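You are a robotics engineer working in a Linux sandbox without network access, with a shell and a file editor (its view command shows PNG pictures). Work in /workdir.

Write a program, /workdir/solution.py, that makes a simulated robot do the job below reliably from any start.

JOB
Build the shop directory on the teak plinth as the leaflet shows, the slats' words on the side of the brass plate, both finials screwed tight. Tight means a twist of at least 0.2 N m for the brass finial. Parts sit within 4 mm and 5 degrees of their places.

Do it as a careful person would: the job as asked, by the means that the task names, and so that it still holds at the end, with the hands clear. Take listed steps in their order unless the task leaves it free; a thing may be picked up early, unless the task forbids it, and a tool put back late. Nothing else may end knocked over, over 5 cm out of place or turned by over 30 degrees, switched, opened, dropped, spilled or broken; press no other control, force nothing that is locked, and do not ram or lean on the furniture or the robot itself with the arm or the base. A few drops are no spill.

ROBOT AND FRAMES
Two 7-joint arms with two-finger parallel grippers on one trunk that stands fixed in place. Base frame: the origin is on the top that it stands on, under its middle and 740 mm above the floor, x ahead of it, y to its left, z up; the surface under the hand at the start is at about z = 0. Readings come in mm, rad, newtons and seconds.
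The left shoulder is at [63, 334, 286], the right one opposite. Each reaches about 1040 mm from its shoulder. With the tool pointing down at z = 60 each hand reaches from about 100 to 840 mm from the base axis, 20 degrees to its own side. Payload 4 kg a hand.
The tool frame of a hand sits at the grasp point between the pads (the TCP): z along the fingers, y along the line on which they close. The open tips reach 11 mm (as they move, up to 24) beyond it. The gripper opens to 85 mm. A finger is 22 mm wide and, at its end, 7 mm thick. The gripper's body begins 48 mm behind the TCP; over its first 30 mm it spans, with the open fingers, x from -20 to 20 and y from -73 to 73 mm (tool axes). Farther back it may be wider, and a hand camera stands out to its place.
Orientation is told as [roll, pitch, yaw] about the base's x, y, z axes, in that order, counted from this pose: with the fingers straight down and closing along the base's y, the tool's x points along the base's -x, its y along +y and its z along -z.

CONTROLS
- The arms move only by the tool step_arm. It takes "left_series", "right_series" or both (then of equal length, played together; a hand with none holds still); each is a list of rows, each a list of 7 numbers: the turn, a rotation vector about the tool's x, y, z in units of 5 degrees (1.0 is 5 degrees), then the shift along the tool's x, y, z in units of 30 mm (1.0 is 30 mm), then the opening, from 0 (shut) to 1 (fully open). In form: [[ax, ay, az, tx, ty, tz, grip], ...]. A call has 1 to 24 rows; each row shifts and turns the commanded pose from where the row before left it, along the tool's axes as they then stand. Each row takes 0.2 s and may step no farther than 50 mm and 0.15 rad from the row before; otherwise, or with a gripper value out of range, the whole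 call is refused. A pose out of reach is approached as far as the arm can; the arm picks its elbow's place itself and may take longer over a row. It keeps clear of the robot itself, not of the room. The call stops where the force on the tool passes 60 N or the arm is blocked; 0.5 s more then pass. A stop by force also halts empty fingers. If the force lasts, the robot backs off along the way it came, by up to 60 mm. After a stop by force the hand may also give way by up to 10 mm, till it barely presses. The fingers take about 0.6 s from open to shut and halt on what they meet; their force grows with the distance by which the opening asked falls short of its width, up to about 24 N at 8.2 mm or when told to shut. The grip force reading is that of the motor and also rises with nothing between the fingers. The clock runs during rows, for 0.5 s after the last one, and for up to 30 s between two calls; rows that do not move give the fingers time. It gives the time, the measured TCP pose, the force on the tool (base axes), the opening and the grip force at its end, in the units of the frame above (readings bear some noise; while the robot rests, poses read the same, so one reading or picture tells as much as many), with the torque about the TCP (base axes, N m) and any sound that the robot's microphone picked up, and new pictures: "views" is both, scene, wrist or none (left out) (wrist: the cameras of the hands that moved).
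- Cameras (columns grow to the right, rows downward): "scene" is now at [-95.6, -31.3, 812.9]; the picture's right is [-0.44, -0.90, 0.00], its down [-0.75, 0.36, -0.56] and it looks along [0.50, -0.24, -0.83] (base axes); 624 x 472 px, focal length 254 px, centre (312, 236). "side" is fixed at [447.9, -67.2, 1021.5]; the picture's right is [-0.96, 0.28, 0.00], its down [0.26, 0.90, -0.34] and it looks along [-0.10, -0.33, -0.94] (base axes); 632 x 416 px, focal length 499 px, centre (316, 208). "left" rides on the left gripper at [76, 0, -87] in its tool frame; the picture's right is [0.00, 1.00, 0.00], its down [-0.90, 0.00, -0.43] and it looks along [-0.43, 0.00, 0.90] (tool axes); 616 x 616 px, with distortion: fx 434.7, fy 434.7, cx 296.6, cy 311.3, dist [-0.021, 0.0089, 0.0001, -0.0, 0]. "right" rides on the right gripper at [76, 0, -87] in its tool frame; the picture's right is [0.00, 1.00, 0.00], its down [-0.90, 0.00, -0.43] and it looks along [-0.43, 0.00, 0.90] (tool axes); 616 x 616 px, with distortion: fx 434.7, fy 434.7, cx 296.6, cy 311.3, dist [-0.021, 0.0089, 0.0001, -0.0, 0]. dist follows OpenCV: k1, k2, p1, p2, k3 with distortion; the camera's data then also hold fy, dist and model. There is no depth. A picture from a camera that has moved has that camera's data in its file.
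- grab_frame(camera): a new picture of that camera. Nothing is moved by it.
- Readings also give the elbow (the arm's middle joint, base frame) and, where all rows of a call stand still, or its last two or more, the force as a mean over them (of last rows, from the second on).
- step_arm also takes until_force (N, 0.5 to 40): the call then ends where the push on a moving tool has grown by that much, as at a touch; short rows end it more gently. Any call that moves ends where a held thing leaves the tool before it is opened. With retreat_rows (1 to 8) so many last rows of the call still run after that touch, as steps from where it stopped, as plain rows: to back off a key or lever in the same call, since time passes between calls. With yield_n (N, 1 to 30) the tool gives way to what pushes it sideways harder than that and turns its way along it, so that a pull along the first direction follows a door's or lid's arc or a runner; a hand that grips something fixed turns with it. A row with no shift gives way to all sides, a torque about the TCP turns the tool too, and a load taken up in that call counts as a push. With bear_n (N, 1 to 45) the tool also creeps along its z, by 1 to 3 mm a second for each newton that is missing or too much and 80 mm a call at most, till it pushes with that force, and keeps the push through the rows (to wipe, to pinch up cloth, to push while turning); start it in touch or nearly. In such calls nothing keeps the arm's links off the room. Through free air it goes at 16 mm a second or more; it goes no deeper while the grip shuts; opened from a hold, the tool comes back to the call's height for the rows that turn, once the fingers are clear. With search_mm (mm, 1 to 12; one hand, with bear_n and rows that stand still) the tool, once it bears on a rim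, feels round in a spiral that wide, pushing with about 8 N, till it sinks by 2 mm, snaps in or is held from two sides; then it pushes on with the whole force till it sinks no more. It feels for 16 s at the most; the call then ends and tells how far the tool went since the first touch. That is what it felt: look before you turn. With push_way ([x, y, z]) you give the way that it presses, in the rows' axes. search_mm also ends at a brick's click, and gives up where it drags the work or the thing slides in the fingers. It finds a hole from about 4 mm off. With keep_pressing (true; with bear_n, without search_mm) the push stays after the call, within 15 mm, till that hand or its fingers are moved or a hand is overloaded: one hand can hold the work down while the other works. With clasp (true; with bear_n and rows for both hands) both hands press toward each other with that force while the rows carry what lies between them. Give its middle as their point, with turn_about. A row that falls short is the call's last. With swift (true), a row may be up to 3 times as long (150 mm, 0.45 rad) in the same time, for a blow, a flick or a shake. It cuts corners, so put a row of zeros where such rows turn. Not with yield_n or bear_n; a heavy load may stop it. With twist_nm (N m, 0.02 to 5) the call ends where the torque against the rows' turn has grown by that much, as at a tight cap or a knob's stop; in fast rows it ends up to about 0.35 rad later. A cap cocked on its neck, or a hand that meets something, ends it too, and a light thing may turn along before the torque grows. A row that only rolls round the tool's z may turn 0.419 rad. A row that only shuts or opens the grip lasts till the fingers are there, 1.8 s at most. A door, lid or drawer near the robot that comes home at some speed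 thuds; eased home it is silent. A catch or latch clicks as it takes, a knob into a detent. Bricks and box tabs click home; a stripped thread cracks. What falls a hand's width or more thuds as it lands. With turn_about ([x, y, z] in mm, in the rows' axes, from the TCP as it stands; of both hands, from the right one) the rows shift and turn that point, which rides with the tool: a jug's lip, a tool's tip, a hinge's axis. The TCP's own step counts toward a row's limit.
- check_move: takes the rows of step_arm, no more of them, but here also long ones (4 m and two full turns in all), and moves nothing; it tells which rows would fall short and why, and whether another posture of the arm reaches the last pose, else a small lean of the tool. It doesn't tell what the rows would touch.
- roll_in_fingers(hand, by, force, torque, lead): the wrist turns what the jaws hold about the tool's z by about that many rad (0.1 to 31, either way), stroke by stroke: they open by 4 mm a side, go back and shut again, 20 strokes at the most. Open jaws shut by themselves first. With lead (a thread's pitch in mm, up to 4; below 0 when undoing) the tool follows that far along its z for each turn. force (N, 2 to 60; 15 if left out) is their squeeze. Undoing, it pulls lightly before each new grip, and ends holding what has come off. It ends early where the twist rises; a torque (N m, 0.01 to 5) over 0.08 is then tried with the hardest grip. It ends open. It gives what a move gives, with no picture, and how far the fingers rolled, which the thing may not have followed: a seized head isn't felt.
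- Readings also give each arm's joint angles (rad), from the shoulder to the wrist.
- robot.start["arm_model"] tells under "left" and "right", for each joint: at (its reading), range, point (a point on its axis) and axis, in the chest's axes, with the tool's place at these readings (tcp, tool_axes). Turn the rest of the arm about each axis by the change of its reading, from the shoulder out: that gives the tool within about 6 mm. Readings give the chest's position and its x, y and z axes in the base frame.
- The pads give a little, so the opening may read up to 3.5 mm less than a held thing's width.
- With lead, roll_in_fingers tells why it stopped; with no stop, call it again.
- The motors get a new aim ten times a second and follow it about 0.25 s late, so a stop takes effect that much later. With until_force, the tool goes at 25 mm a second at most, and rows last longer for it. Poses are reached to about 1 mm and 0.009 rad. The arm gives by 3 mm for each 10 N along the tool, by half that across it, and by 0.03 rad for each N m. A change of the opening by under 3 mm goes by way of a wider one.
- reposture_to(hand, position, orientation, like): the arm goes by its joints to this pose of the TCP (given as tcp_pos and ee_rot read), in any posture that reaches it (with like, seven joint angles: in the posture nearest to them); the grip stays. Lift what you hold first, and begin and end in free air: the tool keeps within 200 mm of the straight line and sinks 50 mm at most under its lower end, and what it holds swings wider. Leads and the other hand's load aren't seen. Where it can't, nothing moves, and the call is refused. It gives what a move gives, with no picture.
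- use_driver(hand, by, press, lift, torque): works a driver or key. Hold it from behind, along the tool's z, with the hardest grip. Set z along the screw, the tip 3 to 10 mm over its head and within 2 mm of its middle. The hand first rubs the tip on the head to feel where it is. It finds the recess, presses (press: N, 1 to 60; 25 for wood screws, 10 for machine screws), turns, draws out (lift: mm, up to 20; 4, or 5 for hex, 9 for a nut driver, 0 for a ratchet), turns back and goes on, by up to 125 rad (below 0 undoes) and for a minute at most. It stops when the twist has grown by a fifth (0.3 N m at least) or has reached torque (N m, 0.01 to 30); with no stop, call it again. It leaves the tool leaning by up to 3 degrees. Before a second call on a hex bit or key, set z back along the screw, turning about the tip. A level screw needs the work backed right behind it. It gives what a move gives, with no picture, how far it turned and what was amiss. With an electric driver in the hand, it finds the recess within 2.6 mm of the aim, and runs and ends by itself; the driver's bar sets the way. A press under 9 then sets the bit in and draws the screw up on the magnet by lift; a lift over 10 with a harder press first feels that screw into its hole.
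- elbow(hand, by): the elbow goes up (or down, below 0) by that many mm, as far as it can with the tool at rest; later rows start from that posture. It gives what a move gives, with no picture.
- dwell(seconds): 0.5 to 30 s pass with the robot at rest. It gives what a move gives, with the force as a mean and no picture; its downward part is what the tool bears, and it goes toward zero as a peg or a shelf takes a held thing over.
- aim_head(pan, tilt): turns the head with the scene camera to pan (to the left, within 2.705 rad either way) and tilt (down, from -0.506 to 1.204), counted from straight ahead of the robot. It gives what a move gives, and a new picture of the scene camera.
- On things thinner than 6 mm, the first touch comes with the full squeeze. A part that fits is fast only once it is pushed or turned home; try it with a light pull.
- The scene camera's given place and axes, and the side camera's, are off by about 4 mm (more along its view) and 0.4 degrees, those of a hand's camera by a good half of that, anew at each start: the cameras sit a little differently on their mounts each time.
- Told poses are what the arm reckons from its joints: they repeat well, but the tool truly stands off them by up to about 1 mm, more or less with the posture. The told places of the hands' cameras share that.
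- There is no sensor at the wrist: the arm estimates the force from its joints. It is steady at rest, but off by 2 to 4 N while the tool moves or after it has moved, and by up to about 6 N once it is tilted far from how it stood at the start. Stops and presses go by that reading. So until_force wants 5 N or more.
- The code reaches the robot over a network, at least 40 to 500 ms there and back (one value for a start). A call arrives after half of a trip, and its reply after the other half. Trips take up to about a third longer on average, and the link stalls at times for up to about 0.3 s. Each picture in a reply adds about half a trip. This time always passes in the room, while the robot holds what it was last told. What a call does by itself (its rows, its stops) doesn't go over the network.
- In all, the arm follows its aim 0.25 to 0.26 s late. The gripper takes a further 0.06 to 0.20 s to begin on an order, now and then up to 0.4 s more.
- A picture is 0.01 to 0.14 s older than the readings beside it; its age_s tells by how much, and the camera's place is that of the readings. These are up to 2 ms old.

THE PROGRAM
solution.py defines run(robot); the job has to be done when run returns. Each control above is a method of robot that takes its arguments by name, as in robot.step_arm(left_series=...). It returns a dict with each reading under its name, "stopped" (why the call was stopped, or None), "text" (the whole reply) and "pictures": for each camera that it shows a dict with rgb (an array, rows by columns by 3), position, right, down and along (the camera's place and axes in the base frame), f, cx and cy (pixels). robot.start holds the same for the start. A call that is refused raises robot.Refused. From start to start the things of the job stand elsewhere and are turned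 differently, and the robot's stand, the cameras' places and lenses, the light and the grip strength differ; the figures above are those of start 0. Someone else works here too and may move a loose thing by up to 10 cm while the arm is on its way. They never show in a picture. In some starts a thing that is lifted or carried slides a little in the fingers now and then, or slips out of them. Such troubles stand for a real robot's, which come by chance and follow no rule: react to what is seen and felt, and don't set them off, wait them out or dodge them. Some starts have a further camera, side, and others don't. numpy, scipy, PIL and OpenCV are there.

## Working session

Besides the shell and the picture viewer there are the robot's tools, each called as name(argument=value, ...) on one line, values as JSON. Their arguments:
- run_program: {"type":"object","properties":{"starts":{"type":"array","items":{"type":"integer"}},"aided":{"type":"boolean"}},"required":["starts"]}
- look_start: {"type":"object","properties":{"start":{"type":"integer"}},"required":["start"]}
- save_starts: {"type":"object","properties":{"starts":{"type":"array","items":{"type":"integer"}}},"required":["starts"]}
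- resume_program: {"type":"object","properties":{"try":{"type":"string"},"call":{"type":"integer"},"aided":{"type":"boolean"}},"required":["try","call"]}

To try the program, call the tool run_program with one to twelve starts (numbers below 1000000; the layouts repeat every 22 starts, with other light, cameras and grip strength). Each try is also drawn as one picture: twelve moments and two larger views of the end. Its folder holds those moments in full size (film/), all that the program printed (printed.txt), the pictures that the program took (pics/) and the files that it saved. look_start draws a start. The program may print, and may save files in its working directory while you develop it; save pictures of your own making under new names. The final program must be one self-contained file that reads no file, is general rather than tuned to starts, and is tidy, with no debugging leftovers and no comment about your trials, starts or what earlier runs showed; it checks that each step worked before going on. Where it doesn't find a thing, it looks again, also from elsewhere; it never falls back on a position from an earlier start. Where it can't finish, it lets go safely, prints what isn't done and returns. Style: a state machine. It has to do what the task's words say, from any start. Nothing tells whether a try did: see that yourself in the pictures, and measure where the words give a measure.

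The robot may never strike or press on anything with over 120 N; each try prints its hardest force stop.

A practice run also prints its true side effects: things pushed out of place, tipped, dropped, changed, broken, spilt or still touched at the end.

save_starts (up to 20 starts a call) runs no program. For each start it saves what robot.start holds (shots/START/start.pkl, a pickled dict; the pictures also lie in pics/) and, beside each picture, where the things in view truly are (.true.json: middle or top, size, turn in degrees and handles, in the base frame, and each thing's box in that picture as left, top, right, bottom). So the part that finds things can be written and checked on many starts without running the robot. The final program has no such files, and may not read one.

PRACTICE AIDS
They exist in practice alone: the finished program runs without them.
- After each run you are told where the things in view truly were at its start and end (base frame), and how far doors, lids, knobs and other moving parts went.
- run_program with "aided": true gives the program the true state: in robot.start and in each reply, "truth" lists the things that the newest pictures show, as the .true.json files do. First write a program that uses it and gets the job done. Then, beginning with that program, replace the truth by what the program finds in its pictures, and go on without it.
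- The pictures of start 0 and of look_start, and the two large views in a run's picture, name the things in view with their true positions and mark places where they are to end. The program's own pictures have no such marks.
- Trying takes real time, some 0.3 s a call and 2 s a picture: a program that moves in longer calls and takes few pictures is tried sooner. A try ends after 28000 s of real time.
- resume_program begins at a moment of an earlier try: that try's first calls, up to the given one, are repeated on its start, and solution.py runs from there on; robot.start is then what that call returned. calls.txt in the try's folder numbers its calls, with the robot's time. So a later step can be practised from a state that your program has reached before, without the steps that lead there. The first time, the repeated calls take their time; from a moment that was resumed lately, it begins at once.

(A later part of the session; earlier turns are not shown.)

```bash
cd /workdir && cat src/e_parts.py
```

```text
# ---------------------------------------------------------------- the parts
# A part's frame has its origin in the middle of its body, with z up and x along its length when it is in place.
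# The brass plate and the words face -y. A post's groove faces +x.

SLAT_ORDER = ("blue", "yellow", "green", "white", "red", "black")
PLINTH_SIZE = vec(250, 110, 39)
POST_SIZE = vec(22, 22, 188)
SLAT_SIZE = vec(150, 6, 26)
RAIL_SIZE = vec(200, 28, 14)
FINIAL_SIZE = vec(26.8, 26.8, 24)
RACK_SIZE, RACK_FLOOR = vec(250, 110, 17), 8.0
HOLDER_SIZE = vec(150, 70, 32)
SOCKET_X, SOCKET_WIDTH, SOCKET_DEPTH = 79.0, 22.7, 30.6
GROOVE_FLOOR, GROOVE_MOUTH = 3.6, 10.0
STUD_X, STUD_LENGTH, TENON = -3.0, 23.0, 30.0
HOLE_X, HOLE_RADIUS = 82.0, 3.6
DECK = PLINTH_SIZE[2] / 2
FRAME_TOP = DECK + POST_SIZE[2] - SOCKET_DEPTH

UPRIGHT = np.eye(3)
ON_FACE = turn([-math.pi / 2, 0, 0])
ON_END = turn([0, math.pi / 2, 0])
UPSIDE_DOWN = turn([math.pi, 0, 0])
HALF_TURN = turn([0, 0, math.pi])
QUARTER_TURNS = [turn(UP * k * math.pi / 2) for k in range(4)]


def corners(size):
    return box(*[(-side / 2, side / 2) for side in size])


def rim(size, z, x=0.0, trim=0.0, face=UP):
    """The four edges of a level rectangle, shortened by trim at the corners."""
    a, b = size[0] / 2, size[1] / 2
    return ([((x - a + trim, s * b, z), (x + a - trim, s * b, z), face, (0, s, 0)) for s in (-1, 1)]
            + [((x + s * a, trim - b, z), (x + s * a, b - trim, z), face, (s, 0, 0)) for s in (-1, 1)])


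def face_rim(size, normal, trim=0.0):
    """The four edges of one face of a box."""
    R = np.round(turn_onto(UP, normal))
    turned = np.abs(R.T) @ size
    return [[R @ np.array(item, float) for item in edge] for edge in rim(turned, turned[2] / 2, trim=trim)]


def uprights(size):
    return [(corner, corner * [1, 1, -1], np.sign(corner) * [1, 0, 0], np.sign(corner) * [0, 1, 0])
            for corner in corners(size)[::2]]


def circle(radius, z, x=0.0, count=12):
    return np.array([vec(x, 0, z) + radius * direction(2 * math.pi * k / count) for k in range(count)])


def ring(radius, z, x=0.0, face=UP, count=12):
    points = circle(radius, z, x, count)
    return [(a, b, face, unit((a + b) / 2 - vec(x, 0, z))) for a, b in zip(points, np.roll(points, 1, 0))]


def post_top():
    half, mouth = POST_SIZE[0] / 2, GROOVE_MOUTH / 2
    outline = [(half, -mouth), (half, -half), (-half, -half), (-half, half), (half, half), (half, mouth),
               (GROOVE_FLOOR, mouth), (GROOVE_FLOOR, -mouth), (half, -mouth)]
    return [((*a, POST_SIZE[2] / 2), (*b, POST_SIZE[2] / 2), UP) for a, b in zip(outline, outline[1:])]


SOCKET_EDGES = [Edges(rim([SOCKET_WIDTH] * 2, DECK, x, trim=1), 4, dark=-1) for x in (-SOCKET_X, SOCKET_X)]
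PLINTH_EDGES = Edges(rim(PLINTH_SIZE, DECK, trim=7), 12) + SOCKET_EDGES[0] + SOCKET_EDGES[1]
POST_TOP_EDGES = Edges(post_top(), 3)
POST_FOOT_EDGES = Edges(rim(POST_SIZE, -POST_SIZE[2] / 2, trim=1, face=-UP), 3, dark=1)
TENON_EDGES = Edges(rim(POST_SIZE, TENON - POST_SIZE[2] / 2, trim=1, face=-UP), 3)
HOLE_EDGES = Edges([edge for x in (-HOLE_X, HOLE_X) for edge in ring(HOLE_RADIUS, RAIL_SIZE[2] / 2, x)])


def steady_score(views, edges, pose, reach=1):
    """How well most of the views bear out the edges."""
    return float(np.median([edge_score([view], edges, pose, reach) for view in views]))


def mean_colour(views, colour, points):
    values, shown = np.concatenate([view.read(colour, points) for view in views], 1)
    return float((values * shown).sum() / max(shown.sum(), 1))


class Thing:
    """A box-like thing on the table: what it looks like, and where it is believed to be."""

    rests = [(UPRIGHT, 0)]
    twins = [UPRIGHT, HALF_TURN]
    glossy = False
    sure = 0.68

    def __init__(self, name, size, colour):
        """rests lists the ways it can lie, as attitude and floor; twins the turns that leave its looks alike."""
        self.name, self.size, self.colour = name, size, colour
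        self.bulk = box(*[np.linspace(-side / 2, side / 2, 2 + int(side / 12)) for side in size])
        self.pose = None

    def contains(self, point):
        return bool(np.all(np.abs(self.pose.inverse() @ point) < self.size / 2 + 3))

    def half_height(self, R):
        return float(-(self.bulk @ R[2]).min())

    def resting(self, place, yaw, attitude, floor=0.0):
        return Pose(at_height(place, floor + self.half_height(attitude)), turn(UP * yaw) @ attitude)

    def bodies(self, pose):
        """The convex bodies that it is made of, as their corners in the room."""
        return [pose @ corners(self.size)]

    def lit(self, pose):
        """The bodies or faces that are sure to show its colour. The sides of a glossy thing mirror the table."""
        if not self.glossy:
            return self.bodies(pose)
        points = corners(self.size)
        return [pose @ points[points[:, axis] * pose.R[2, axis] > 0] for axis in np.flatnonzero(abs(pose.R[2]) > 0.55)]

    def patch(self, attitude):
        """Length and width of the coloured patch that it makes from above, and its height over the middle."""
        length, width, _ = np.abs(attitude) @ self.size
        return length, max(width, 7), self.half_height(attitude) * (1 if self.glossy else 0.5)

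    def focus(self, pose):
        """The point to look at."""
        return np.vstack(self.lit(pose)).mean(0)

    def viewing(self, pose, bearing):
        """The side, slant and distance of two views that tell its pose."""
        extent = np.ptp(self.lit(pose)[0], axis=0).max()
        middle, apart = (heading(pose.R[:, self.size.argmax()]), math.pi / 2) if extent > 60 else (bearing, 0.95)
        return [(middle + sign * apart, 0.45, 140 + 0.7 * extent) for sign in (-1, 1)]

    def edges(self, pose):
        return Edges(face_rim(self.size, pose.top, trim=0.1 * self.size.min()), 7)

    def freedoms(self, pose, lift=0.0, lean=0.0):
        """How far to shift and turn it about its own axes for like effect; lift and lean weigh the unlevel ones."""
        vertical = pose.top != 0
        levers = np.maximum(np.roll(self.size, 1), np.roll(self.size, 2))
        return np.r_[np.where(vertical, lift, 1.0), np.where(vertical, 1.0, lean) * 2 / levers]

    def moves(self, pose, lift=0.0, lean=0.0):
        steps = 4 * self.freedoms(pose, lift, lean)
        return (np.kron(np.eye(2), pose.R.T) * steps[:, None])[steps > 0]

    def merit(self, views, pose):
        """How well the pictures bear out its edges and colour at a pose, from 0 to 1; above sure it is seen."""
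        if pose.p[2] < self.half_height(pose.R) - 3:
            return 0.0
        return 0.7 * edge_score(views, self.edges(pose), pose) + 0.3 * likeness(views, self, pose)

    def by_colour(self, views, pose, lift=0.0, lean=0.0):
        return climb(functools.partial(evidence, views, self), pose, self.moves(pose, lift, lean))

    def fits(self, views, guess):
        """Poses near a guess that the pictures suggest, the plainest first."""
        level = guess.levelled()
        yield self.polish(views, level)
        yield self.grounded(views, self.polish(views, level, 1))
        yield self.polish(views, self.by_colour(views, level))
        level = self.by_colour(views, level, 1)
        yield self.grounded(views, self.polish(views, level, 1))
        for start in (guess, level):
            yield self.polish(views, self.by_colour(views, start, 1, 1), 1, 1)

    def refine(self, views, guess):
        """The merit and the pose of the best fit near a guess."""
        best = -1.0, guess
        for pose in self.fits(views, guess):
            if self.merit(views, pose) > best[0] + 0.03:
                best = self.merit(views, pose), pose
            if best[0] > 0.87 and best[1].top[2]:
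                break
        return best

    def grounded(self, views, pose):
        """Set down on the table, or on another known floor, if it is nearly there."""
        underside = max(0.0, pose.p[2] - self.half_height(pose.R))
        floor = min([0] + [floor for _, floor in self.rests], key=lambda floor: abs(floor - underside))
        if abs(floor - underside) > 3.5:
            return pose
        return self.polish(views, Pose(at_height(pose.p, floor + self.half_height(pose.R)), pose.R))

    def polish(self, views, pose, lift=0.0, lean=0.0):
        """A pose that is nearly right, drawn onto the edges in the pictures."""
        return fit_edges(views, self.edges(pose), pose, 2 * self.freedoms(pose, lift, lean), (8, 5, 3, 2, 2))[0]

    def adopt(self, pose, hint=None):
        """Believes in that one of the poses which look alike that is nearest to the last."""
        hint = hint or self.pose or pose
        self.pose = min((Pose(pose.p, pose.R @ twin) for twin in self.twins), key=hint.angle_to)


class Plinth(Thing):
    sure = 0.45

    def __init__(self):
        super().__init__("plinth", PLINTH_SIZE, "teak")

    def edges(self, pose):
        return PLINTH_EDGES

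    def fits(self, views, guess):
        yield self.polish(views, guess)
        yield self.polish(views, self.by_colour(views, guess))

    def viewing(self, pose, bearing):
        return [(pose.yaw + side, 0.5, 330) for side in (-math.pi / 2, math.pi / 2)]

    def plate_share(self, views, side):
        """How much brass the middle of a long side shows, beyond what its ends do."""
        views = [view for view in views if side * (self.pose.inverse() @ view.camera.p)[1] > PLINTH_SIZE[1] / 2 + 20]
        if not views:
            return 0.0
        middle, ends = (self.pose @ box(xs, [side * PLINTH_SIZE[1] / 2], range(-6, 7, 2))
                        for xs in (range(-48, 49, 2), [*range(-110, -70, 2), *range(70, 110, 2)]))
        return max(mean_colour(views, colour, middle) - mean_colour(views, colour, ends)
                   for colour in ("brass", "yellow"))


class Stud(Thing):
    """What stands out of the top rail of a post's stud."""

    def __init__(self):
        super().__init__("stud", vec(6, 6, STUD_LENGTH - RAIL_SIZE[2]), "grey")

    def bodies(self, pose):
        return [pose @ np.vstack([circle(3, sign * self.size[2] / 2) for sign in (-1, 1)])]

    def find(self, views, guess):
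        """Its pose within a few millimetres of a guess, or None."""
        merit = functools.partial(evidence, views, self)
        pose = max((guess.shifted(miss) for miss in hexagons(2, 3)), key=merit)
        pose = climb(merit, pose, np.eye(6)[:2])
        return pose if likeness(views, self, pose) > 0.25 else None


class Part(Thing):
    """A thing to be fitted: its home in the plinth's frame, and the grasps in its own frame that fit it."""

    halfway_ups = []
    best_roll = 0.0
    play = vec(3.5, 3.5, 3.5)

    def __init__(self, name, size, colour, home):
        super().__init__(name, size, colour)
        self.home = home
        self.handled = self.fitted = False

    def homes(self):
        return [self.home]

    def sits(self, pose):
        """Whether a pose in the plinth's frame is its home, as far as pictures can tell."""
        return any(np.all(abs(pose.p - home.p) < self.play) and pose.angle_to(home) < 0.07 for home in self.homes())

    def guises(self, pose):
        """Poses that are as good as this one."""
        return [pose]

    def grasp_cost(self, rank):
        return 0.0

    def width(self, grasp):
        return float(self.size[np.abs(grasp.R[:, 1]).argmax()])

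    def in_hand(self, views, held):
        """Its pose in the tool's frame, after it may have slid and swung between the pads, and how well that fits."""
        pose, share = self.fit_in_hand(views, held, (10, 6, 3, 2, 2))
        if share > 0.8:
            return pose, share
        slips = itertools.product(np.arange(-3, 15, 1.5), np.arange(-0.6, 0.6, 0.02))
        trials = [held.turned([0, swing, 0], UP * 17).shifted(UP * slide) for slide, swing in slips]
        trials.sort(key=lambda trial: 0.3 * held.angle_to(trial) - steady_score(views, self.held_edges, trial, 2))
        fits = [self.fit_in_hand(views, trial, (4, 3, 2, 2)) for trial in trials[:6]]
        return max([(pose, share)] + fits, key=lambda fit: fit[1] - 0.3 * held.angle_to(fit[0]))

    def fit_in_hand(self, views, held, reaches):
        across = np.abs(held.R[1]) > 0.9
        sigma = np.r_[np.where(across, 0.3, 2.0), np.where(across, 0.03, 0.004)]
        return fit_edges(views, self.held_edges, held, sigma, reaches)


class Post(Part):
    sure = 0.73
    glossy = True
    rests = [(UPRIGHT, 6), (ON_END, 0), (ON_END, 30)]
    twins = [UPRIGHT]
    grasps = [tool_down((0, 0, 80), side * math.pi / 2, lean)
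              for sides in ((-1, 1), (0, 2)) for lean in (0, 0.13, 0.26) for side in sides]
    held_edges = POST_TOP_EDGES + Edges(uprights(POST_SIZE), 12) + POST_FOOT_EDGES + TENON_EDGES

    def __init__(self, name, side):
        home = Pose((side * SOCKET_X, 0, FRAME_TOP - POST_SIZE[2] / 2), HALF_TURN if side > 0 else UPRIGHT)
        super().__init__(name, POST_SIZE, "white", home)
        self.bulk = np.vstack([self.bulk, circle(3, POST_SIZE[2] / 2 + STUD_LENGTH, STUD_X, 4)])

    def grasp_cost(self, rank):
        return rank // 2

    def half_height(self, R):
        return float(np.abs(R[2]) @ self.size) / 2

    def edges(self, pose):
        return POST_TOP_EDGES if pose.top[2] else super().edges(pose)

    def fits(self, views, guess):
        if not guess.top[2]:
            for pose in super().fits(views, guess):
                yield max((pose @ Pose(R=flip) for flip in (UPRIGHT, UPSIDE_DOWN)),
                          key=functools.partial(self.stud_shows, views))
            return
        for start in (guess, self.by_colour(views, guess), self.by_colour(views, guess, 1)):
            spins = (self.polish(views, start @ Pose.upright((0, 0, 0), k * math.pi / 6), 1) for k in range(12))
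            yield max(spins, key=functools.partial(self.groove_shows, views))

    def in_hand(self, views, held):
        """Its head tells how far it slid. Its foot is the edge that stays while the background changes."""
        slides = [held.shifted(slide * held.R[:, 2]) for slide in np.arange(-26, 26, 0.5)]
        held = max(slides, key=lambda pose: edge_score(views[:1], POST_TOP_EDGES, pose))
        swings = [held.turned([0, swing, 0], held @ (UP * 88)) for swing in np.arange(-0.1, 0.1, 0.002)]
        held = max(swings, key=lambda pose: (steady_score(views, POST_FOOT_EDGES, pose)
                                             + 0.3 * steady_score(views, TENON_EDGES, pose)))
        return self.fit_in_hand(views, held, (2, 2, 2))

    def stud_shows(self, views, pose):
        stud = pose @ box(range(-5, 6), range(-5, 6), POST_SIZE[2] / 2 + np.arange(8, 20, 2))
        return mean_colour(views, "grey", stud) - mean_colour(views, "bare", stud)

    def groove_shows(self, views, pose):
        notch = pose @ box(np.arange(5.5, 10), np.arange(-3, 4), [POST_SIZE[2] / 2])
        return edge_score(views, POST_TOP_EDGES, pose) - 0.3 * mean_colour(views, "white", notch)


class Slat(Part):
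    glossy = True
    play = vec(9, 3, 3.5)
    rests = [(UPRIGHT, RACK_FLOOR), (UPRIGHT, 39), (ON_FACE, 0), (ON_FACE, 34)]
    twins = [UPRIGHT, HALF_TURN, UPSIDE_DOWN, HALF_TURN @ UPSIDE_DOWN]
    grasps = [tool_down((36, 0, 23), 0), tool_down((-36, 0, 23), math.pi)]
    halfway_ups = [turn([-0.42, 0, 0]) @ -UP]
    held_edges = Edges(face_rim(SLAT_SIZE, UP), 3) + Edges(uprights(SLAT_SIZE), 4) + Edges(
        [((x, -3, -13), (x, 3, -13), (x / 75, 0, 0)) for x in (-75, 75)], 3)

    def __init__(self, colour):
        home = Pose((0, 0, DECK + SLAT_SIZE[2] * (SLAT_ORDER.index(colour) + 0.5)))
        super().__init__(colour + " slat", SLAT_SIZE, colour, home)
        self.sure = 0.68 if colour in ("white", "black") else 0.55
        self.read = False

    def viewing(self, pose, bearing):
        if not pose.top[2]:
            return super().viewing(pose, bearing)
        return [(heading(pose.R[:, 1] if self.in_rack(pose) else -pose.R[:, 1]), 0.8, 230), (bearing, 0.2, 220)]

    @staticmethod
    def in_rack(pose):
        return pose.top[2] > 0 and 17 < pose.p[2] < 25

    @staticmethod
    def legible(sight, normal):
        """Whether a face with this normal is seen large enough along a line of sight."""
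        return sight @ normal / norm(sight) ** 2 > 0.0018

    def strokes(self, view, pose):
        """The steps in tone along the left and the right end of the face toward -y, or None for a poor view."""
        x, z = np.meshgrid(np.arange(-62, 62.1, 0.25), np.arange(-2.5 if self.in_rack(pose) else -5, 5.1, 0.25))
        pixels = view.project(pose @ np.stack([x, np.full_like(x, -SLAT_SIZE[1] / 2), z], -1))
        if not self.legible(view.camera.p - pose.p, -pose.R[:, 1]) or view.sample(view.free, pixels).mean() < 0.99:
            return None
        tone = cv2.GaussianBlur(view.sample(view.tone, pixels).mean(2), (0, 0), 1.6)
        steps = tone[:, 4:] - tone[:, :-4]
        return np.array([steps[:, :192], steps[:, -192:]])

    def read_words(self, views):
        """Turns the believed pose so that the words are on its front, the straight-stemmed capitals at the left.

        A blank back is all that needs to be seen while it stands in the rack as it was packed.
        """
        for view in views:
            from_front = (self.pose.inverse() @ view.camera.p)[1] < 0
            pose = self.pose @ Pose(R=UPRIGHT if from_front else HALF_TURN)
            steps = self.strokes(view, pose)
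            if steps is None:
                continue
            if np.percentile(abs(steps), 92) > 0.09:
                left, right = (steps.mean(1) ** 2).mean(1) / (steps ** 2).mean((1, 2))
                self.pose, self.read = pose @ Pose(R=UPRIGHT if left > right else HALF_TURN @ UPSIDE_DOWN), True
                return
            self.read = not from_front and (self.read or self.in_rack(pose) and not self.handled)
            self.pose = pose @ Pose(R=HALF_TURN)


class Rail(Part):
    sure = 0.6
    rests = [(UPRIGHT, 0), (ON_FACE, 0), (UPRIGHT, 39)]
    twins = [UPRIGHT]
    grasps = [tool_down((0, 0, 19), side) for side in (0, math.pi)]
    halfway_ups = [vec(0, y, z) for y in (-0.79, 0.79) for z in (-0.61, 0.61)]
    held_edges = Edges(face_rim(RAIL_SIZE, UP, trim=4), 8) + HOLE_EDGES

    def __init__(self):
        super().__init__("top rail", RAIL_SIZE, "teak", Pose((0, 0, FRAME_TOP + RAIL_SIZE[2] / 2)))

    def homes(self):
        return [self.home, Pose(self.home.p, HALF_TURN)]

    def edges(self, pose):
        return self.held_edges if pose.top[2] > 0 else super().edges(pose)

    def in_hand(self, views, held):
        """Only its holes tell how far along it the fingers are."""
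        held = super().in_hand(views, held)[0]
        slides = [held.shifted(slide * held.R[:, 0]) for slide in np.arange(-10, 10.1, 0.25)]
        return self.fit_in_hand(views, max(slides, key=lambda pose: edge_score(views, HOLE_EDGES, pose)), (2, 2, 2))

    def adopt(self, pose, hint=None):
        self.pose = Pose(pose.p, pose.R @ UPSIDE_DOWN) if pose.R[2, 2] < 0 else pose


class Finial(Part):
    HEAD = np.vstack([circle(13.4, -5.5), circle(13.4, 7), circle(7, 10.8), [[0, 0, 12]]])
    NECK = np.vstack([circle(8, -12), circle(8, -5.5)])
    HEAD_EDGES = Edges(ring(13.3, 7, count=24) + ring(13.3, -5.5, face=-UP, count=24))
    NECK_EDGES = Edges(ring(8, -12, face=-UP, count=16) + [edge[:3] for edge in ring(3.5, -12, face=-UP)])
    SPINS = [turn(UP * k * math.pi / 6) for k in range(12)]

    sure = 0.62
    best_roll = 1.3
    rests = [(UPRIGHT, 0), (UPRIGHT, 39)]
    twins = [UPRIGHT]
    grasps = [tool_down((0, 0, 14.5), k * math.pi / 6) for k in range(12)]
    halfway_ups = [sign * axis for axis in np.eye(3)[:2] for sign in (-1, 1)]

    def __init__(self, name, side):
        home = Pose((side * HOLE_X, 0, FRAME_TOP + RAIL_SIZE[2] + FINIAL_SIZE[2] / 2))
        super().__init__(name, FINIAL_SIZE, "brass", home)
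        self.bulk = np.vstack([self.HEAD, self.NECK])
        self.tight = False

    def sits(self, pose):
        return self.tight and norm(pose.p - self.home.p) < 4

    def homes(self):
        return [Pose(self.home.p, spin) for spin in self.SPINS]

    def guises(self, pose):
        return [Pose(pose.p, pose.R @ spin) for spin in self.SPINS[:3]] if pose.top[2] else [pose]

    def bodies(self, pose):
        return [pose @ self.HEAD, pose @ self.NECK]

    def patch(self, attitude):
        return 22, 22, 0

    def merit(self, views, pose):
        return 0.3 * edge_score(views, self.HEAD_EDGES, pose) + 0.7 * likeness(views, self, pose)

    def polish(self, views, pose, lift=0.0, lean=0.0):
        return self.by_colour(views, pose, lift, lean)

    def fits(self, views, guess):
        """Its outline tells whether it lies on its side, and the bore in its neck whether it is upside down."""
        middle = self.by_colour(views, Pose(guess.p), 1).p
        attitudes = [UPRIGHT] + [spin @ ON_END for spin in self.SPINS[::2] if self.handled]
        pose = max((self.by_colour(views, Pose(middle, attitude), 1) for attitude in attitudes),
                   key=functools.partial(evidence, views, self))
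        if pose.top[2] and self.handled:
            flipped = Pose(pose.p, UPSIDE_DOWN)
            flipped = fit_edges(views, self.HEAD_EDGES + self.NECK_EDGES, flipped, (1, 1, 1, 0, 0, 0))[0]
            pose = flipped if edge_score(views, self.NECK_EDGES, flipped) > 0.68 else pose
        yield self.grounded(views, pose)
```

```bash
cd /workdir && cat src/b_view.py src/f_room.py && cat dev.py
```

```text
# ---------------------------------------------------------------- pictures

CAMERA_TILT = math.asin(0.4304)
CAMERA_MOUNT = Pose([76, 0, -87], np.array([
    [0, 1, 0],
    [-math.cos(CAMERA_TILT), 0, -math.sin(CAMERA_TILT)],
    [-math.sin(CAMERA_TILT), 0, math.cos(CAMERA_TILT)]]).T)

TABLE_HUE = vec(0.31, -0.32)


def above(value, edge, blur=0.03):
    return np.clip((value - edge) / (2 * blur) + 0.5, 0, 1)


def hue_and_level(rgb):
    """The logarithms of red and blue against green, and of green itself."""
    level = np.log(cv2.GaussianBlur(rgb, (0, 0), 0.9) + 4)
    return level[..., [0, 2]] - level[..., 1:2], level[..., 1]


def commonest_hue(hues, guess, reach):
    bins = np.arange(-reach, reach + 0.005, 0.01)
    counts = cv2.GaussianBlur(np.histogram2d(*(hues - guess).T, (bins, bins))[0], (0, 0), 1.5)
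    if counts.sum() <= 0.08 * len(hues):
        return guess
    return guess + bins[list(np.unravel_index(counts.argmax(), counts.shape))] + 0.005


def colour_maps(rgb, free, table_hue):
    """How much each pixel looks like each colour, from 0 to 1. The table serves as the grey card."""
    hue, level = hue_and_level(rgb)
    hue = hue - commonest_hue(hue[free > 0], table_hue, 0.04)
    bare = 1 - above(np.linalg.norm(hue, axis=2), 0.06, 0.015)
    light = level - np.median(level[bare * free >= min(0.5, (bare * free).max())])
    red, blue = hue[..., 0] + TABLE_HUE[0], hue[..., 1] + TABLE_HUE[1]
    grey = 1 - above(np.hypot(red - 0.02, blue), 0.15)
    maps = {
        "bare": bare,
        "grey": grey,
        "white": grey * above(light, 0.1, 0.2),
        "black": grey * (1 - above(light, 0.35, 0.1)),
        "red": above(red, 0.36) * above(blue, -0.2),
        "yellow": above(-blue, 0.45) * (1 - above(red, 0.3)),
        "green": above(-red, 0.1) * (1 - above(blue, 0.0)),
        "blue": above(blue, 0.13) * (1 - above(red, 0.05)),
        "brass": above(-blue - 0.6 * red, 0.38, 0.05) * above(red, 0.05),
        "teak": np.maximum(above(blue, -0.27) * above(-blue, 0.04) * above(red, 0.16) * (1 - above(red, 0.38)),
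                           above(red, 0.42) * above(-blue, 0.25) * above(-light, 0.4, 0.1)),
        "pine": above(-hue[..., 0], 0.04, 0.015) * above(hue[..., 0], -0.14) * (1 - above(abs(hue[..., 1]), 0.12)),
        "light": light,
    }
    return {name: np.asarray(image, np.float32) for name, image in maps.items()}


class View:
    """A picture with its camera. A hand camera's view also knows the tool's pose."""

    def __init__(self, picture, mount=None, opening=None, table_hue=TABLE_HUE):
        self.table_hue = table_hue
        self.rgb = np.asarray(picture["rgb"], np.float32)[..., :3]
        axes = np.array([picture["right"], picture["down"], picture["along"]], float).T
        self.camera = Pose(picture["position"], turn(rotvec_of(axes)))
        self.focal = vec(picture["f"], picture.get("fy", picture["f"]))
        self.centre = vec(picture["cx"], picture["cy"])
        self.dist = np.array(picture.get("dist", np.zeros(5)), float)
        self.tone = cv2.GaussianBlur(np.log(self.rgb + 20), (0, 0), 0.6)
        self.free = np.ones(self.rgb.shape[:2], np.float32)
        if mount is not None:
            self.tool = self.camera @ CAMERA_MOUNT.inverse()
            self.camera = self.tool @ mount
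            if opening is not None:
                for corners in finger_hulls(opening):
                    self.hide(self.tool @ corners)

    def maps(self):
        return colour_maps(self.rgb, self.free, self.table_hue)

    def from_tool(self):
        """The same view with the tool's frame in place of the room's."""
        view = copy.copy(self)
        view.camera = self.tool.inverse() @ self.camera
        return view

    def project(self, points):
        local = (np.asarray(points, float) - self.camera.p) @ self.camera.R
        xy = local[..., :2] / np.maximum(local[..., 2:], 1e-3)
        r2 = np.minimum((xy ** 2).sum(-1, keepdims=True), 4.0)
        return self.centre + self.focal * xy * (1 + self.dist[0] * r2 + self.dist[1] * r2 ** 2)

    def ray(self, pixel):
        bent = (np.asarray(pixel, float) - self.centre) / self.focal
        xy = bent
        for _ in range(3):
            r2 = xy @ xy
            xy = bent / (1 + self.dist[0] * r2 + self.dist[1] * r2 ** 2)
        return unit(self.camera.R @ [xy[0], xy[1], 1])

    def on_level(self, pixel, z):
        ray = self.ray(pixel)
        return self.camera.p + ray * (z - self.camera.p[2]) / ray[2]

    def hide(self, corners):
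        """Leaves out of all measurements what a convex body covers."""
        pixels = np.clip(self.project(corners), -5000, 5000).astype(np.int32)
        cv2.fillConvexPoly(self.free, cv2.convexHull(pixels), 0.0)

    def sample(self, image, pixels):
        pixels = np.clip(pixels, -5000, 5000).astype(np.float32)
        grid = pixels.reshape(-1, pixels.shape[-2], 2)
        values = cv2.remap(image, grid[..., 0], grid[..., 1], cv2.INTER_LINEAR)
        return values.reshape(pixels.shape[:-1] + image.shape[2:])

    def read(self, colour, points):
        """A colour map's values at points in the room, and which of these are in sight."""
        pixels = self.project(points)
        return self.sample(self.maps[colour], pixels), self.sample(self.free, pixels) > 0.99


class Edges:
    """Straight edges of a part, cut into pieces of a few points each."""

    POINTS = 6

    def __init__(self, segments, piece=8.0, dark=0):
        """Each segment is (start, end), followed by the normals of the faces that may show it.

        With dark = 1 the picture is known to get darker along the last normal, with -1 lighter.
        """
        points, along, faces = [], [], []
        for start, end, *normals in segments:
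            start, end = np.array(start, float), np.array(end, float)
            count = max(1, round(norm(end - start) / piece))
            share = (np.arange(count * self.POINTS) + 0.5) / (count * self.POINTS)
            points.append((start + share[:, None] * (end - start)).reshape(count, self.POINTS, 3))
            along += [unit(end - start)] * count
            faces += [[normals[0], normals[-1]] if normals else np.zeros((2, 3))] * count
        self.points = np.concatenate(points)
        self.along = np.array(along)
        self.faces = np.array(faces, float)
        self.darker = dark * self.faces[:, 1]

    def __add__(self, other):
        both = copy.copy(self)
        for name in ("points", "along", "faces", "darker"):
            setattr(both, name, np.concatenate([getattr(self, name), getattr(other, name)]))
        return both

    def facing(self, eye):
        sight = eye - self.points.mean(1)
        sight /= np.linalg.norm(sight, axis=1, keepdims=True)
        return (np.einsum("nkj,nj->nk", self.faces, sight).max(1) > 0.03) | ~self.faces.any((1, 2))


def edge_profiles(view, edges, pose, reach):
    """For each piece in sight: its index, its normal in the picture and the contrast along that."""
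    points = pose @ edges.points
    pixels = view.project(points)
    along, darker = (view.project(points.mean(1) + 0.1 * way @ pose.R.T) - view.project(points.mean(1))
                     for way in (edges.along, edges.darker))
    normal = along[:, ::-1] * [1, -1] / (np.linalg.norm(along, axis=1, keepdims=True) + 1e-9)
    shown = (view.sample(view.free, pixels).min(1) > 0.99) & edges.facing(pose.inverse() @ view.camera.p)
    index = np.flatnonzero(shown)
    offsets = np.arange(-2 * round(reach) - 4, 2 * round(reach) + 5) / 2
    if not len(index):
        return index, normal[index], offsets[2:-2], np.zeros((0, len(offsets) - 4))
    probes = pixels[index, :, None] + normal[index, None, None] * offsets[:, None]
    profile = view.sample(view.tone, probes).mean(1)
    usable = view.sample(view.free, probes).min(1) > 0.99
    step = profile[:, 4:] - profile[:, :-4]
    right_way = np.sign((darker * normal).sum(1))[index, None] * step.sum(2) <= 0
    contrast = np.linalg.norm(step, axis=2) * (usable[:, 4:] & usable[:, :-4] & right_way)
    return index, normal[index], offsets[2:-2], contrast


def edge_score(views, edges, pose, reach=1):
    """How well the pictures bear out the edges at a pose, from 0 to 1."""
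    contrast = np.concatenate([edge_profiles(view, edges, pose, reach)[3].max(1, initial=0) for view in views])
    return float(np.tanh(contrast / 0.25).sum() / max(len(contrast), 4))


def fit_edges(views, edges, pose, sigma, reaches=(6, 4, 2, 2), faint=0.04):
    """Pulls a pose onto the edges in the pictures.

    sigma tells how far each of the six freedoms (along the part's axes) may go; 0 locks it.
    Returns the pose and the share of the pieces in sight that lie on an edge.
    """
    sigma = np.array(sigma, float)
    loose = np.flatnonzero(sigma)
    basis = np.eye(6)[:, loose] * sigma[loose]
    state = np.zeros(len(loose))
    middles = edges.points.mean(1)
    share = 0.0
    for reach in reaches:
        current = pose.nudged(basis @ state)
        slopes, gaps, weights = [], [], []
        for view in views:
            index, normal, offsets, contrast = edge_profiles(view, edges, current, reach)
            if not len(index):
                continue
            inner = contrast[:, 1:-1]
            peaks = (inner >= contrast[:, :-2]) & (inner >= contrast[:, 2:])
            appeal = np.sqrt(inner) * peaks * np.exp(-0.5 * (offsets[1:-1] / reach) ** 2)
            best = appeal.argmax(1) + 1
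            before, top, after = (contrast[np.arange(len(index)), best + k] for k in (-1, 0, 1))
            found = (appeal.max(1) > 0) & (top > faint)
            gaps.append(offsets[best] + 0.25 * (after - before) / (2 * top - before - after + 1e-6) * found)
            weights.append(found * np.tanh(top / (4 * faint)))
            here = view.project(current @ middles[index])
            slopes.append(np.stack([
                ((view.project(pose.nudged(basis @ (state + 0.01 * e)) @ middles[index]) - here)
                 * normal).sum(1) / 0.01 for e in np.eye(len(loose))], 1))
        if not gaps:
            return pose, 0.0
        slopes, gaps, weights = np.concatenate(slopes), np.concatenate(gaps), np.concatenate(weights)
        step = np.zeros(len(loose))
        for scale in np.geomspace(reach, max(0.5, reach / 6), 8):
            trust = weights / (1 + ((gaps - slopes @ step) / scale) ** 2) ** 2 / 0.5 ** 2
            step = np.linalg.solve(slopes.T @ (slopes * trust[:, None]) + np.eye(len(loose)),
                                   slopes.T @ (trust * gaps) - state)
        state += step
        share = float(((np.abs(gaps - slopes @ step) < 1.0) & (weights > 0)).mean())
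    return pose.nudged(basis @ state), share



# ---------------------------------------------------------------- the map of the table

MAP_CORNER, MAP_SIZE = vec(-450, -1150), vec(1500, 1700)
COARSE, FINE = 10.0, 2.5
UNSEEN, WALL = 290.0, 2000.0
FEET = [vec(0, 0, 0), vec(60, 330, 0), vec(60, -330, 0)]


def cells(points, cell):
    """The row and the column of the map's cell under each point."""
    index = np.clip(((points[..., :2] - MAP_CORNER) / cell).astype(int), 0, (MAP_SIZE / cell - 1).astype(int))
    return index[..., 1], index[..., 0]


def footprint(points, cell):
    """Which cells of the map lie under the convex hull of the points."""
    mask = np.zeros((MAP_SIZE / cell).astype(int)[::-1], np.uint8)
    return cv2.fillConvexPoly(mask, cv2.convexHull(np.stack(cells(points, cell)[::-1], 1).astype(np.int32)), 1) > 0


def grown(image, margin, cell):
    side = 2 * round(margin / cell) + 1
    return cv2.dilate(image.astype(np.float32), cv2.getStructuringElement(cv2.MORPH_ELLIPSE, (side, side)))


class Relief:
    """The height of what stands at each place."""

    def __init__(self, heights):
        self.layers = {0: heights}

    def at(self, points, margin=0):
        if margin not in self.layers:
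            self.layers[margin] = grown(self.layers[0], margin, FINE)
        return self.layers[margin][cells(points, FINE)]

    def gap(self, points, margin):
        """How far the points stay above all that is within a margin of them."""
        return float((points[:, 2] - self.at(points, margin)).min())

    def hand_gap(self, tool, opening):
        """The same for a hand at work, whose fingers may come closer to things than the rest of it."""
        points = hand_points(round(opening))
        fingers, points = points[:, 2] > -30, tool @ points
        return min(self.gap(points[fingers], 2.5), self.gap(points[~fingers], 12.5) - 5)

    def in_sight(self, point, eye):
        return self.gap(point + np.linspace(0.15, 1, 40)[:, None] * (eye - point), 5) > 0


class Room:
    """The known things, and a bound on the height of all else, from wherever the bare table showed."""

    def __init__(self, things):
        self.things = things
        xs, ys = (np.arange(COARSE / 2, size, COARSE) + corner for size, corner in zip(MAP_SIZE, MAP_CORNER))
        self.grid = np.stack(np.meshgrid(xs, ys, [0]), -1)[:, :, 0]
        self.bound = np.full(self.grid.shape[:2], UNSEEN, np.float32)
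        self.feet = np.min([np.linalg.norm(self.grid - foot, axis=2) for foot in FEET], 0) < 75
        self.claims = {}
        self.table = self.air = np.ones_like(self.feet)

    def absorb(self, view):
        bare = (cv2.blur(view.maps["bare"] * view.free, (7, 7)) > 0.75).astype(np.float32)
        for z in np.arange(0, UNSEEN, 12):
            seen = view.sample(bare, view.project(self.grid + UP * z)) > 0.5
            self.bound[seen] = np.minimum(self.bound[seen], z)

    def outline_table(self):
        """Takes the table to end where its bare top does, and a wall to rise there, except by the right arm."""
        bare = cv2.morphologyEx((self.bound == 0).astype(np.uint8), cv2.MORPH_OPEN, np.ones((3, 3), np.uint8))
        _, labels = cv2.connectedComponents(grown(bare, 30, COARSE).astype(np.uint8))
        top = np.vstack([self.grid[(labels == np.bincount(labels[bare > 0]).argmax()) & (bare > 0)], FEET])
        self.table = footprint(top, COARSE)
        self.air = footprint(np.vstack([top, FEET[1] + circle(80, 0), FEET[2] + circle(490, 0, count=24)]), COARSE)

    def explain(self, thing):
        """Lets the thing's own shape stand for whatever hid the table around it."""
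        self.claims[thing.name] = grown(footprint(thing.pose @ thing.bulk, COARSE), 30, COARSE) > 0

    def vacate(self, thing):
        """Notes that the thing has been taken from its place."""
        self.bound[self.claims.pop(thing.name, [])] = 0

    def relief(self, without=()):
        hidden = self.table & ~np.any([grown(self.feet, 60, COARSE) > 0, *self.claims.values()], 0)
        coarse = np.where(self.air, self.bound * hidden, WALL).astype(np.float32)
        heights = cv2.resize(coarse, None, fx=COARSE / FINE, fy=COARSE / FINE, interpolation=cv2.INTER_NEAREST)
        for thing in self.things:
            if thing.pose is not None and thing not in without:
                points = thing.pose @ thing.bulk
                under = footprint(points, FINE)
                heights[under] = np.maximum(heights[under], points[:, 2].max())
        return Relief(heights)

    def could_rest(self, relief, places, floor):
        """Where a thing could have its middle when its underside is at that height."""
        open_top = self.table & ~self.feet & (grown(self.bound == 0, 70, COARSE) > 0)
        return open_top[cells(places, COARSE)] & (relief.at(places, 5) >= floor - 3)

    def taken(self, thing, pose):
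        """Whether another thing of the same colour is known to be there."""
        return any(other is not thing and other.pose is not None and other.colour == thing.colour
                   and other.contains(pose.p) for other in self.things)

    def open_spots(self, relief):
        """Places on the free table, each with its distance from the nearest thing or edge."""
        free = self.table & ~self.feet & (relief.at(self.grid, 5) == 0)
        space = cv2.distanceTransform(free.astype(np.uint8), cv2.DIST_L2, 5)[::3, ::3] * COARSE
        return list(zip(self.grid[::3, ::3][space >= 30], space[space >= 30]))
import glob,pickle,re,zlib,sys,time
for f in sorted(glob.glob('src/*.py')): exec(compile((open('src/a_geom.py').read().split('# ---')[0] if 0 else '')+open(f).read(),f,'exec'))
from mont import mont
D=math.radians
np.set_printoptions(precision=2,suppress=True,linewidth=170)
def stream(f):
    with open(f,'rb') as h:
        while True:
            try: yield pickle.load(h)
            except EOFError: return
PO=lambda x:None if x is None else Pose(*x)
def mk(d):
    v=View.__new__(View);v.rgb=(cv2.imdecode(d['jpg'],1) if 'jpg' in d else d['rgb']).astype(np.float32);v.camera=Pose(*d['cam']);v.tool=Pose(*d['tool']);v.focal=d['focal'];v.centre=d['centre'];v.dist=d['dist']
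    v.table_hue=d.get('table_hue',TABLE_HUE);v.tone=cv2.GaussianBlur(np.log(v.rgb+20),(0,0),0.6);v.free=np.ones(v.rgb.shape[:2],np.float32);v.x=d
    if 'free' in d: v.free=d['free'].astype(np.float32)
    else:
        for c in finger_hulls(d['opening']): v.hide(v.tool@c)
    v.things={k:PO(p) for k,p in d.get('things',{}).items()}
    return v
def R(run): return sorted(glob.glob('runs/%s*'%run))[0]
class Views:
    def __init__(s,run): s.d=list(stream(R(run)+'/views.pkl'))
    def __getitem__(s,i): return [mk(s.d[k]) for k in i] if isinstance(i,(list,tuple,range)) else mk(s.d[i])
    def where(s,**k): return [i for i,d in enumerate(s.d) if all((b in (d[a] or '')) if isinstance(b,str) else d[a]==b for a,b in k.items())]
def snaps(run): return [pickle.loads(zlib.decompress(z)) for z in stream(R(run)+'/snaps.pkl')]
def bgr(v): return np.ascontiguousarray(v.rgb[...,::-1]).astype(np.uint8)
def draw(view,items,scale=1):
    im=bgr(view)
    if scale!=1: im=cv2.resize(im,None,fx=scale,fy=scale,interpolation=cv2.INTER_CUBIC)
    for E,P in items:
        pts=E.points[E.facing(P.inverse()@view.camera.p)][:,::2].reshape(-1,3) if isinstance(E,Edges) else E
        for uv in view.project(P@pts):
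            x,y=np.round((uv+.5)*scale-.5).astype(int)
            if 0<=x<im.shape[1] and 0<=y<im.shape[0]: im[y,x]=(0,255,0)
    return im
def crop(v,items,p,half,scale):
    im=draw(v,items,scale);c=(np.clip(v.project(p),0,615)*scale).astype(int);h=int(half*scale)
    im=cv2.copyMakeBorder(im,h,h,h,h,0);return im[c[1]:c[1]+2*h,c[0]:c[0]+2*h].copy()
class FakeRobot:
    Refused=Trouble
    start=pickle.load(open('shots/0/start.pkl','rb'))
def job_of(d):
    job=Job(FakeRobot());by={t.name:t for t in job.room.things}
    for k,(p,f,r,*e) in d['things'].items(): by[k].pose,by[k].fitted,by[k].read,by[k].handled,by[k].tight=PO(p),f,r,*(e or (1,0))
    for k,v in d['room'].items(): setattr(job.room,k,v)
    job.room.bound=job.room.bound.astype(np.float32)
    if 'explained' in d['room']: job.room.claims={'old':d['room']['explained']}
    for a in job.arms:
        e=d['arms'][a.side];a.mount,a.table_hue,a.grip,a.load,a.held,a.aim,a.shoulder=PO(e['mount']),e['hue'],e['grip'],by.get(e['load']),PO(e['held']),PO(e['aim']),e['shoulder'];a.pose=a.aim
    job.part=by.get(d['part']);job.by=by;return job
def show(P): return 'None' if P is None else '%s y%.1f t%.1f %s'%(np.round(P.p,1),math.degrees(P.yaw),math.degrees(P.tilt),''.join('%s%s'%('+' if v>0 else '-',c) for v,c in zip(P.top,'xyz') if v))
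def mapimg(job):
    h=job.room.relief().layers[0];im=cv2.applyColorMap(np.clip(np.sqrt(h/300)*255,0,255).astype(np.uint8),cv2.COLORMAP_TURBO);im[h>1000]=90
    im[(cv2.resize(job.room.table.astype(np.uint8),None,fx=4,fy=4,interpolation=0)==0)&(h==0)]=200
    return np.ascontiguousarray(im[::-1])
cols=dict(bare=(60,60,60),pine=(120,170,170),teak=(30,70,150),white=(255,255,255),black=(120,0,120),red=(0,0,255),yellow=(0,255,255),green=(0,255,0),blue=(255,0,0),brass=(0,160,255))
def paint(v):
    im=np.zeros(v.rgb.shape,np.float32)
    for k,c in cols.items():
        m=v.maps[k][...,None];im=im*(1-m)+m*np.array(c)
    return im.astype(np.uint8)
```

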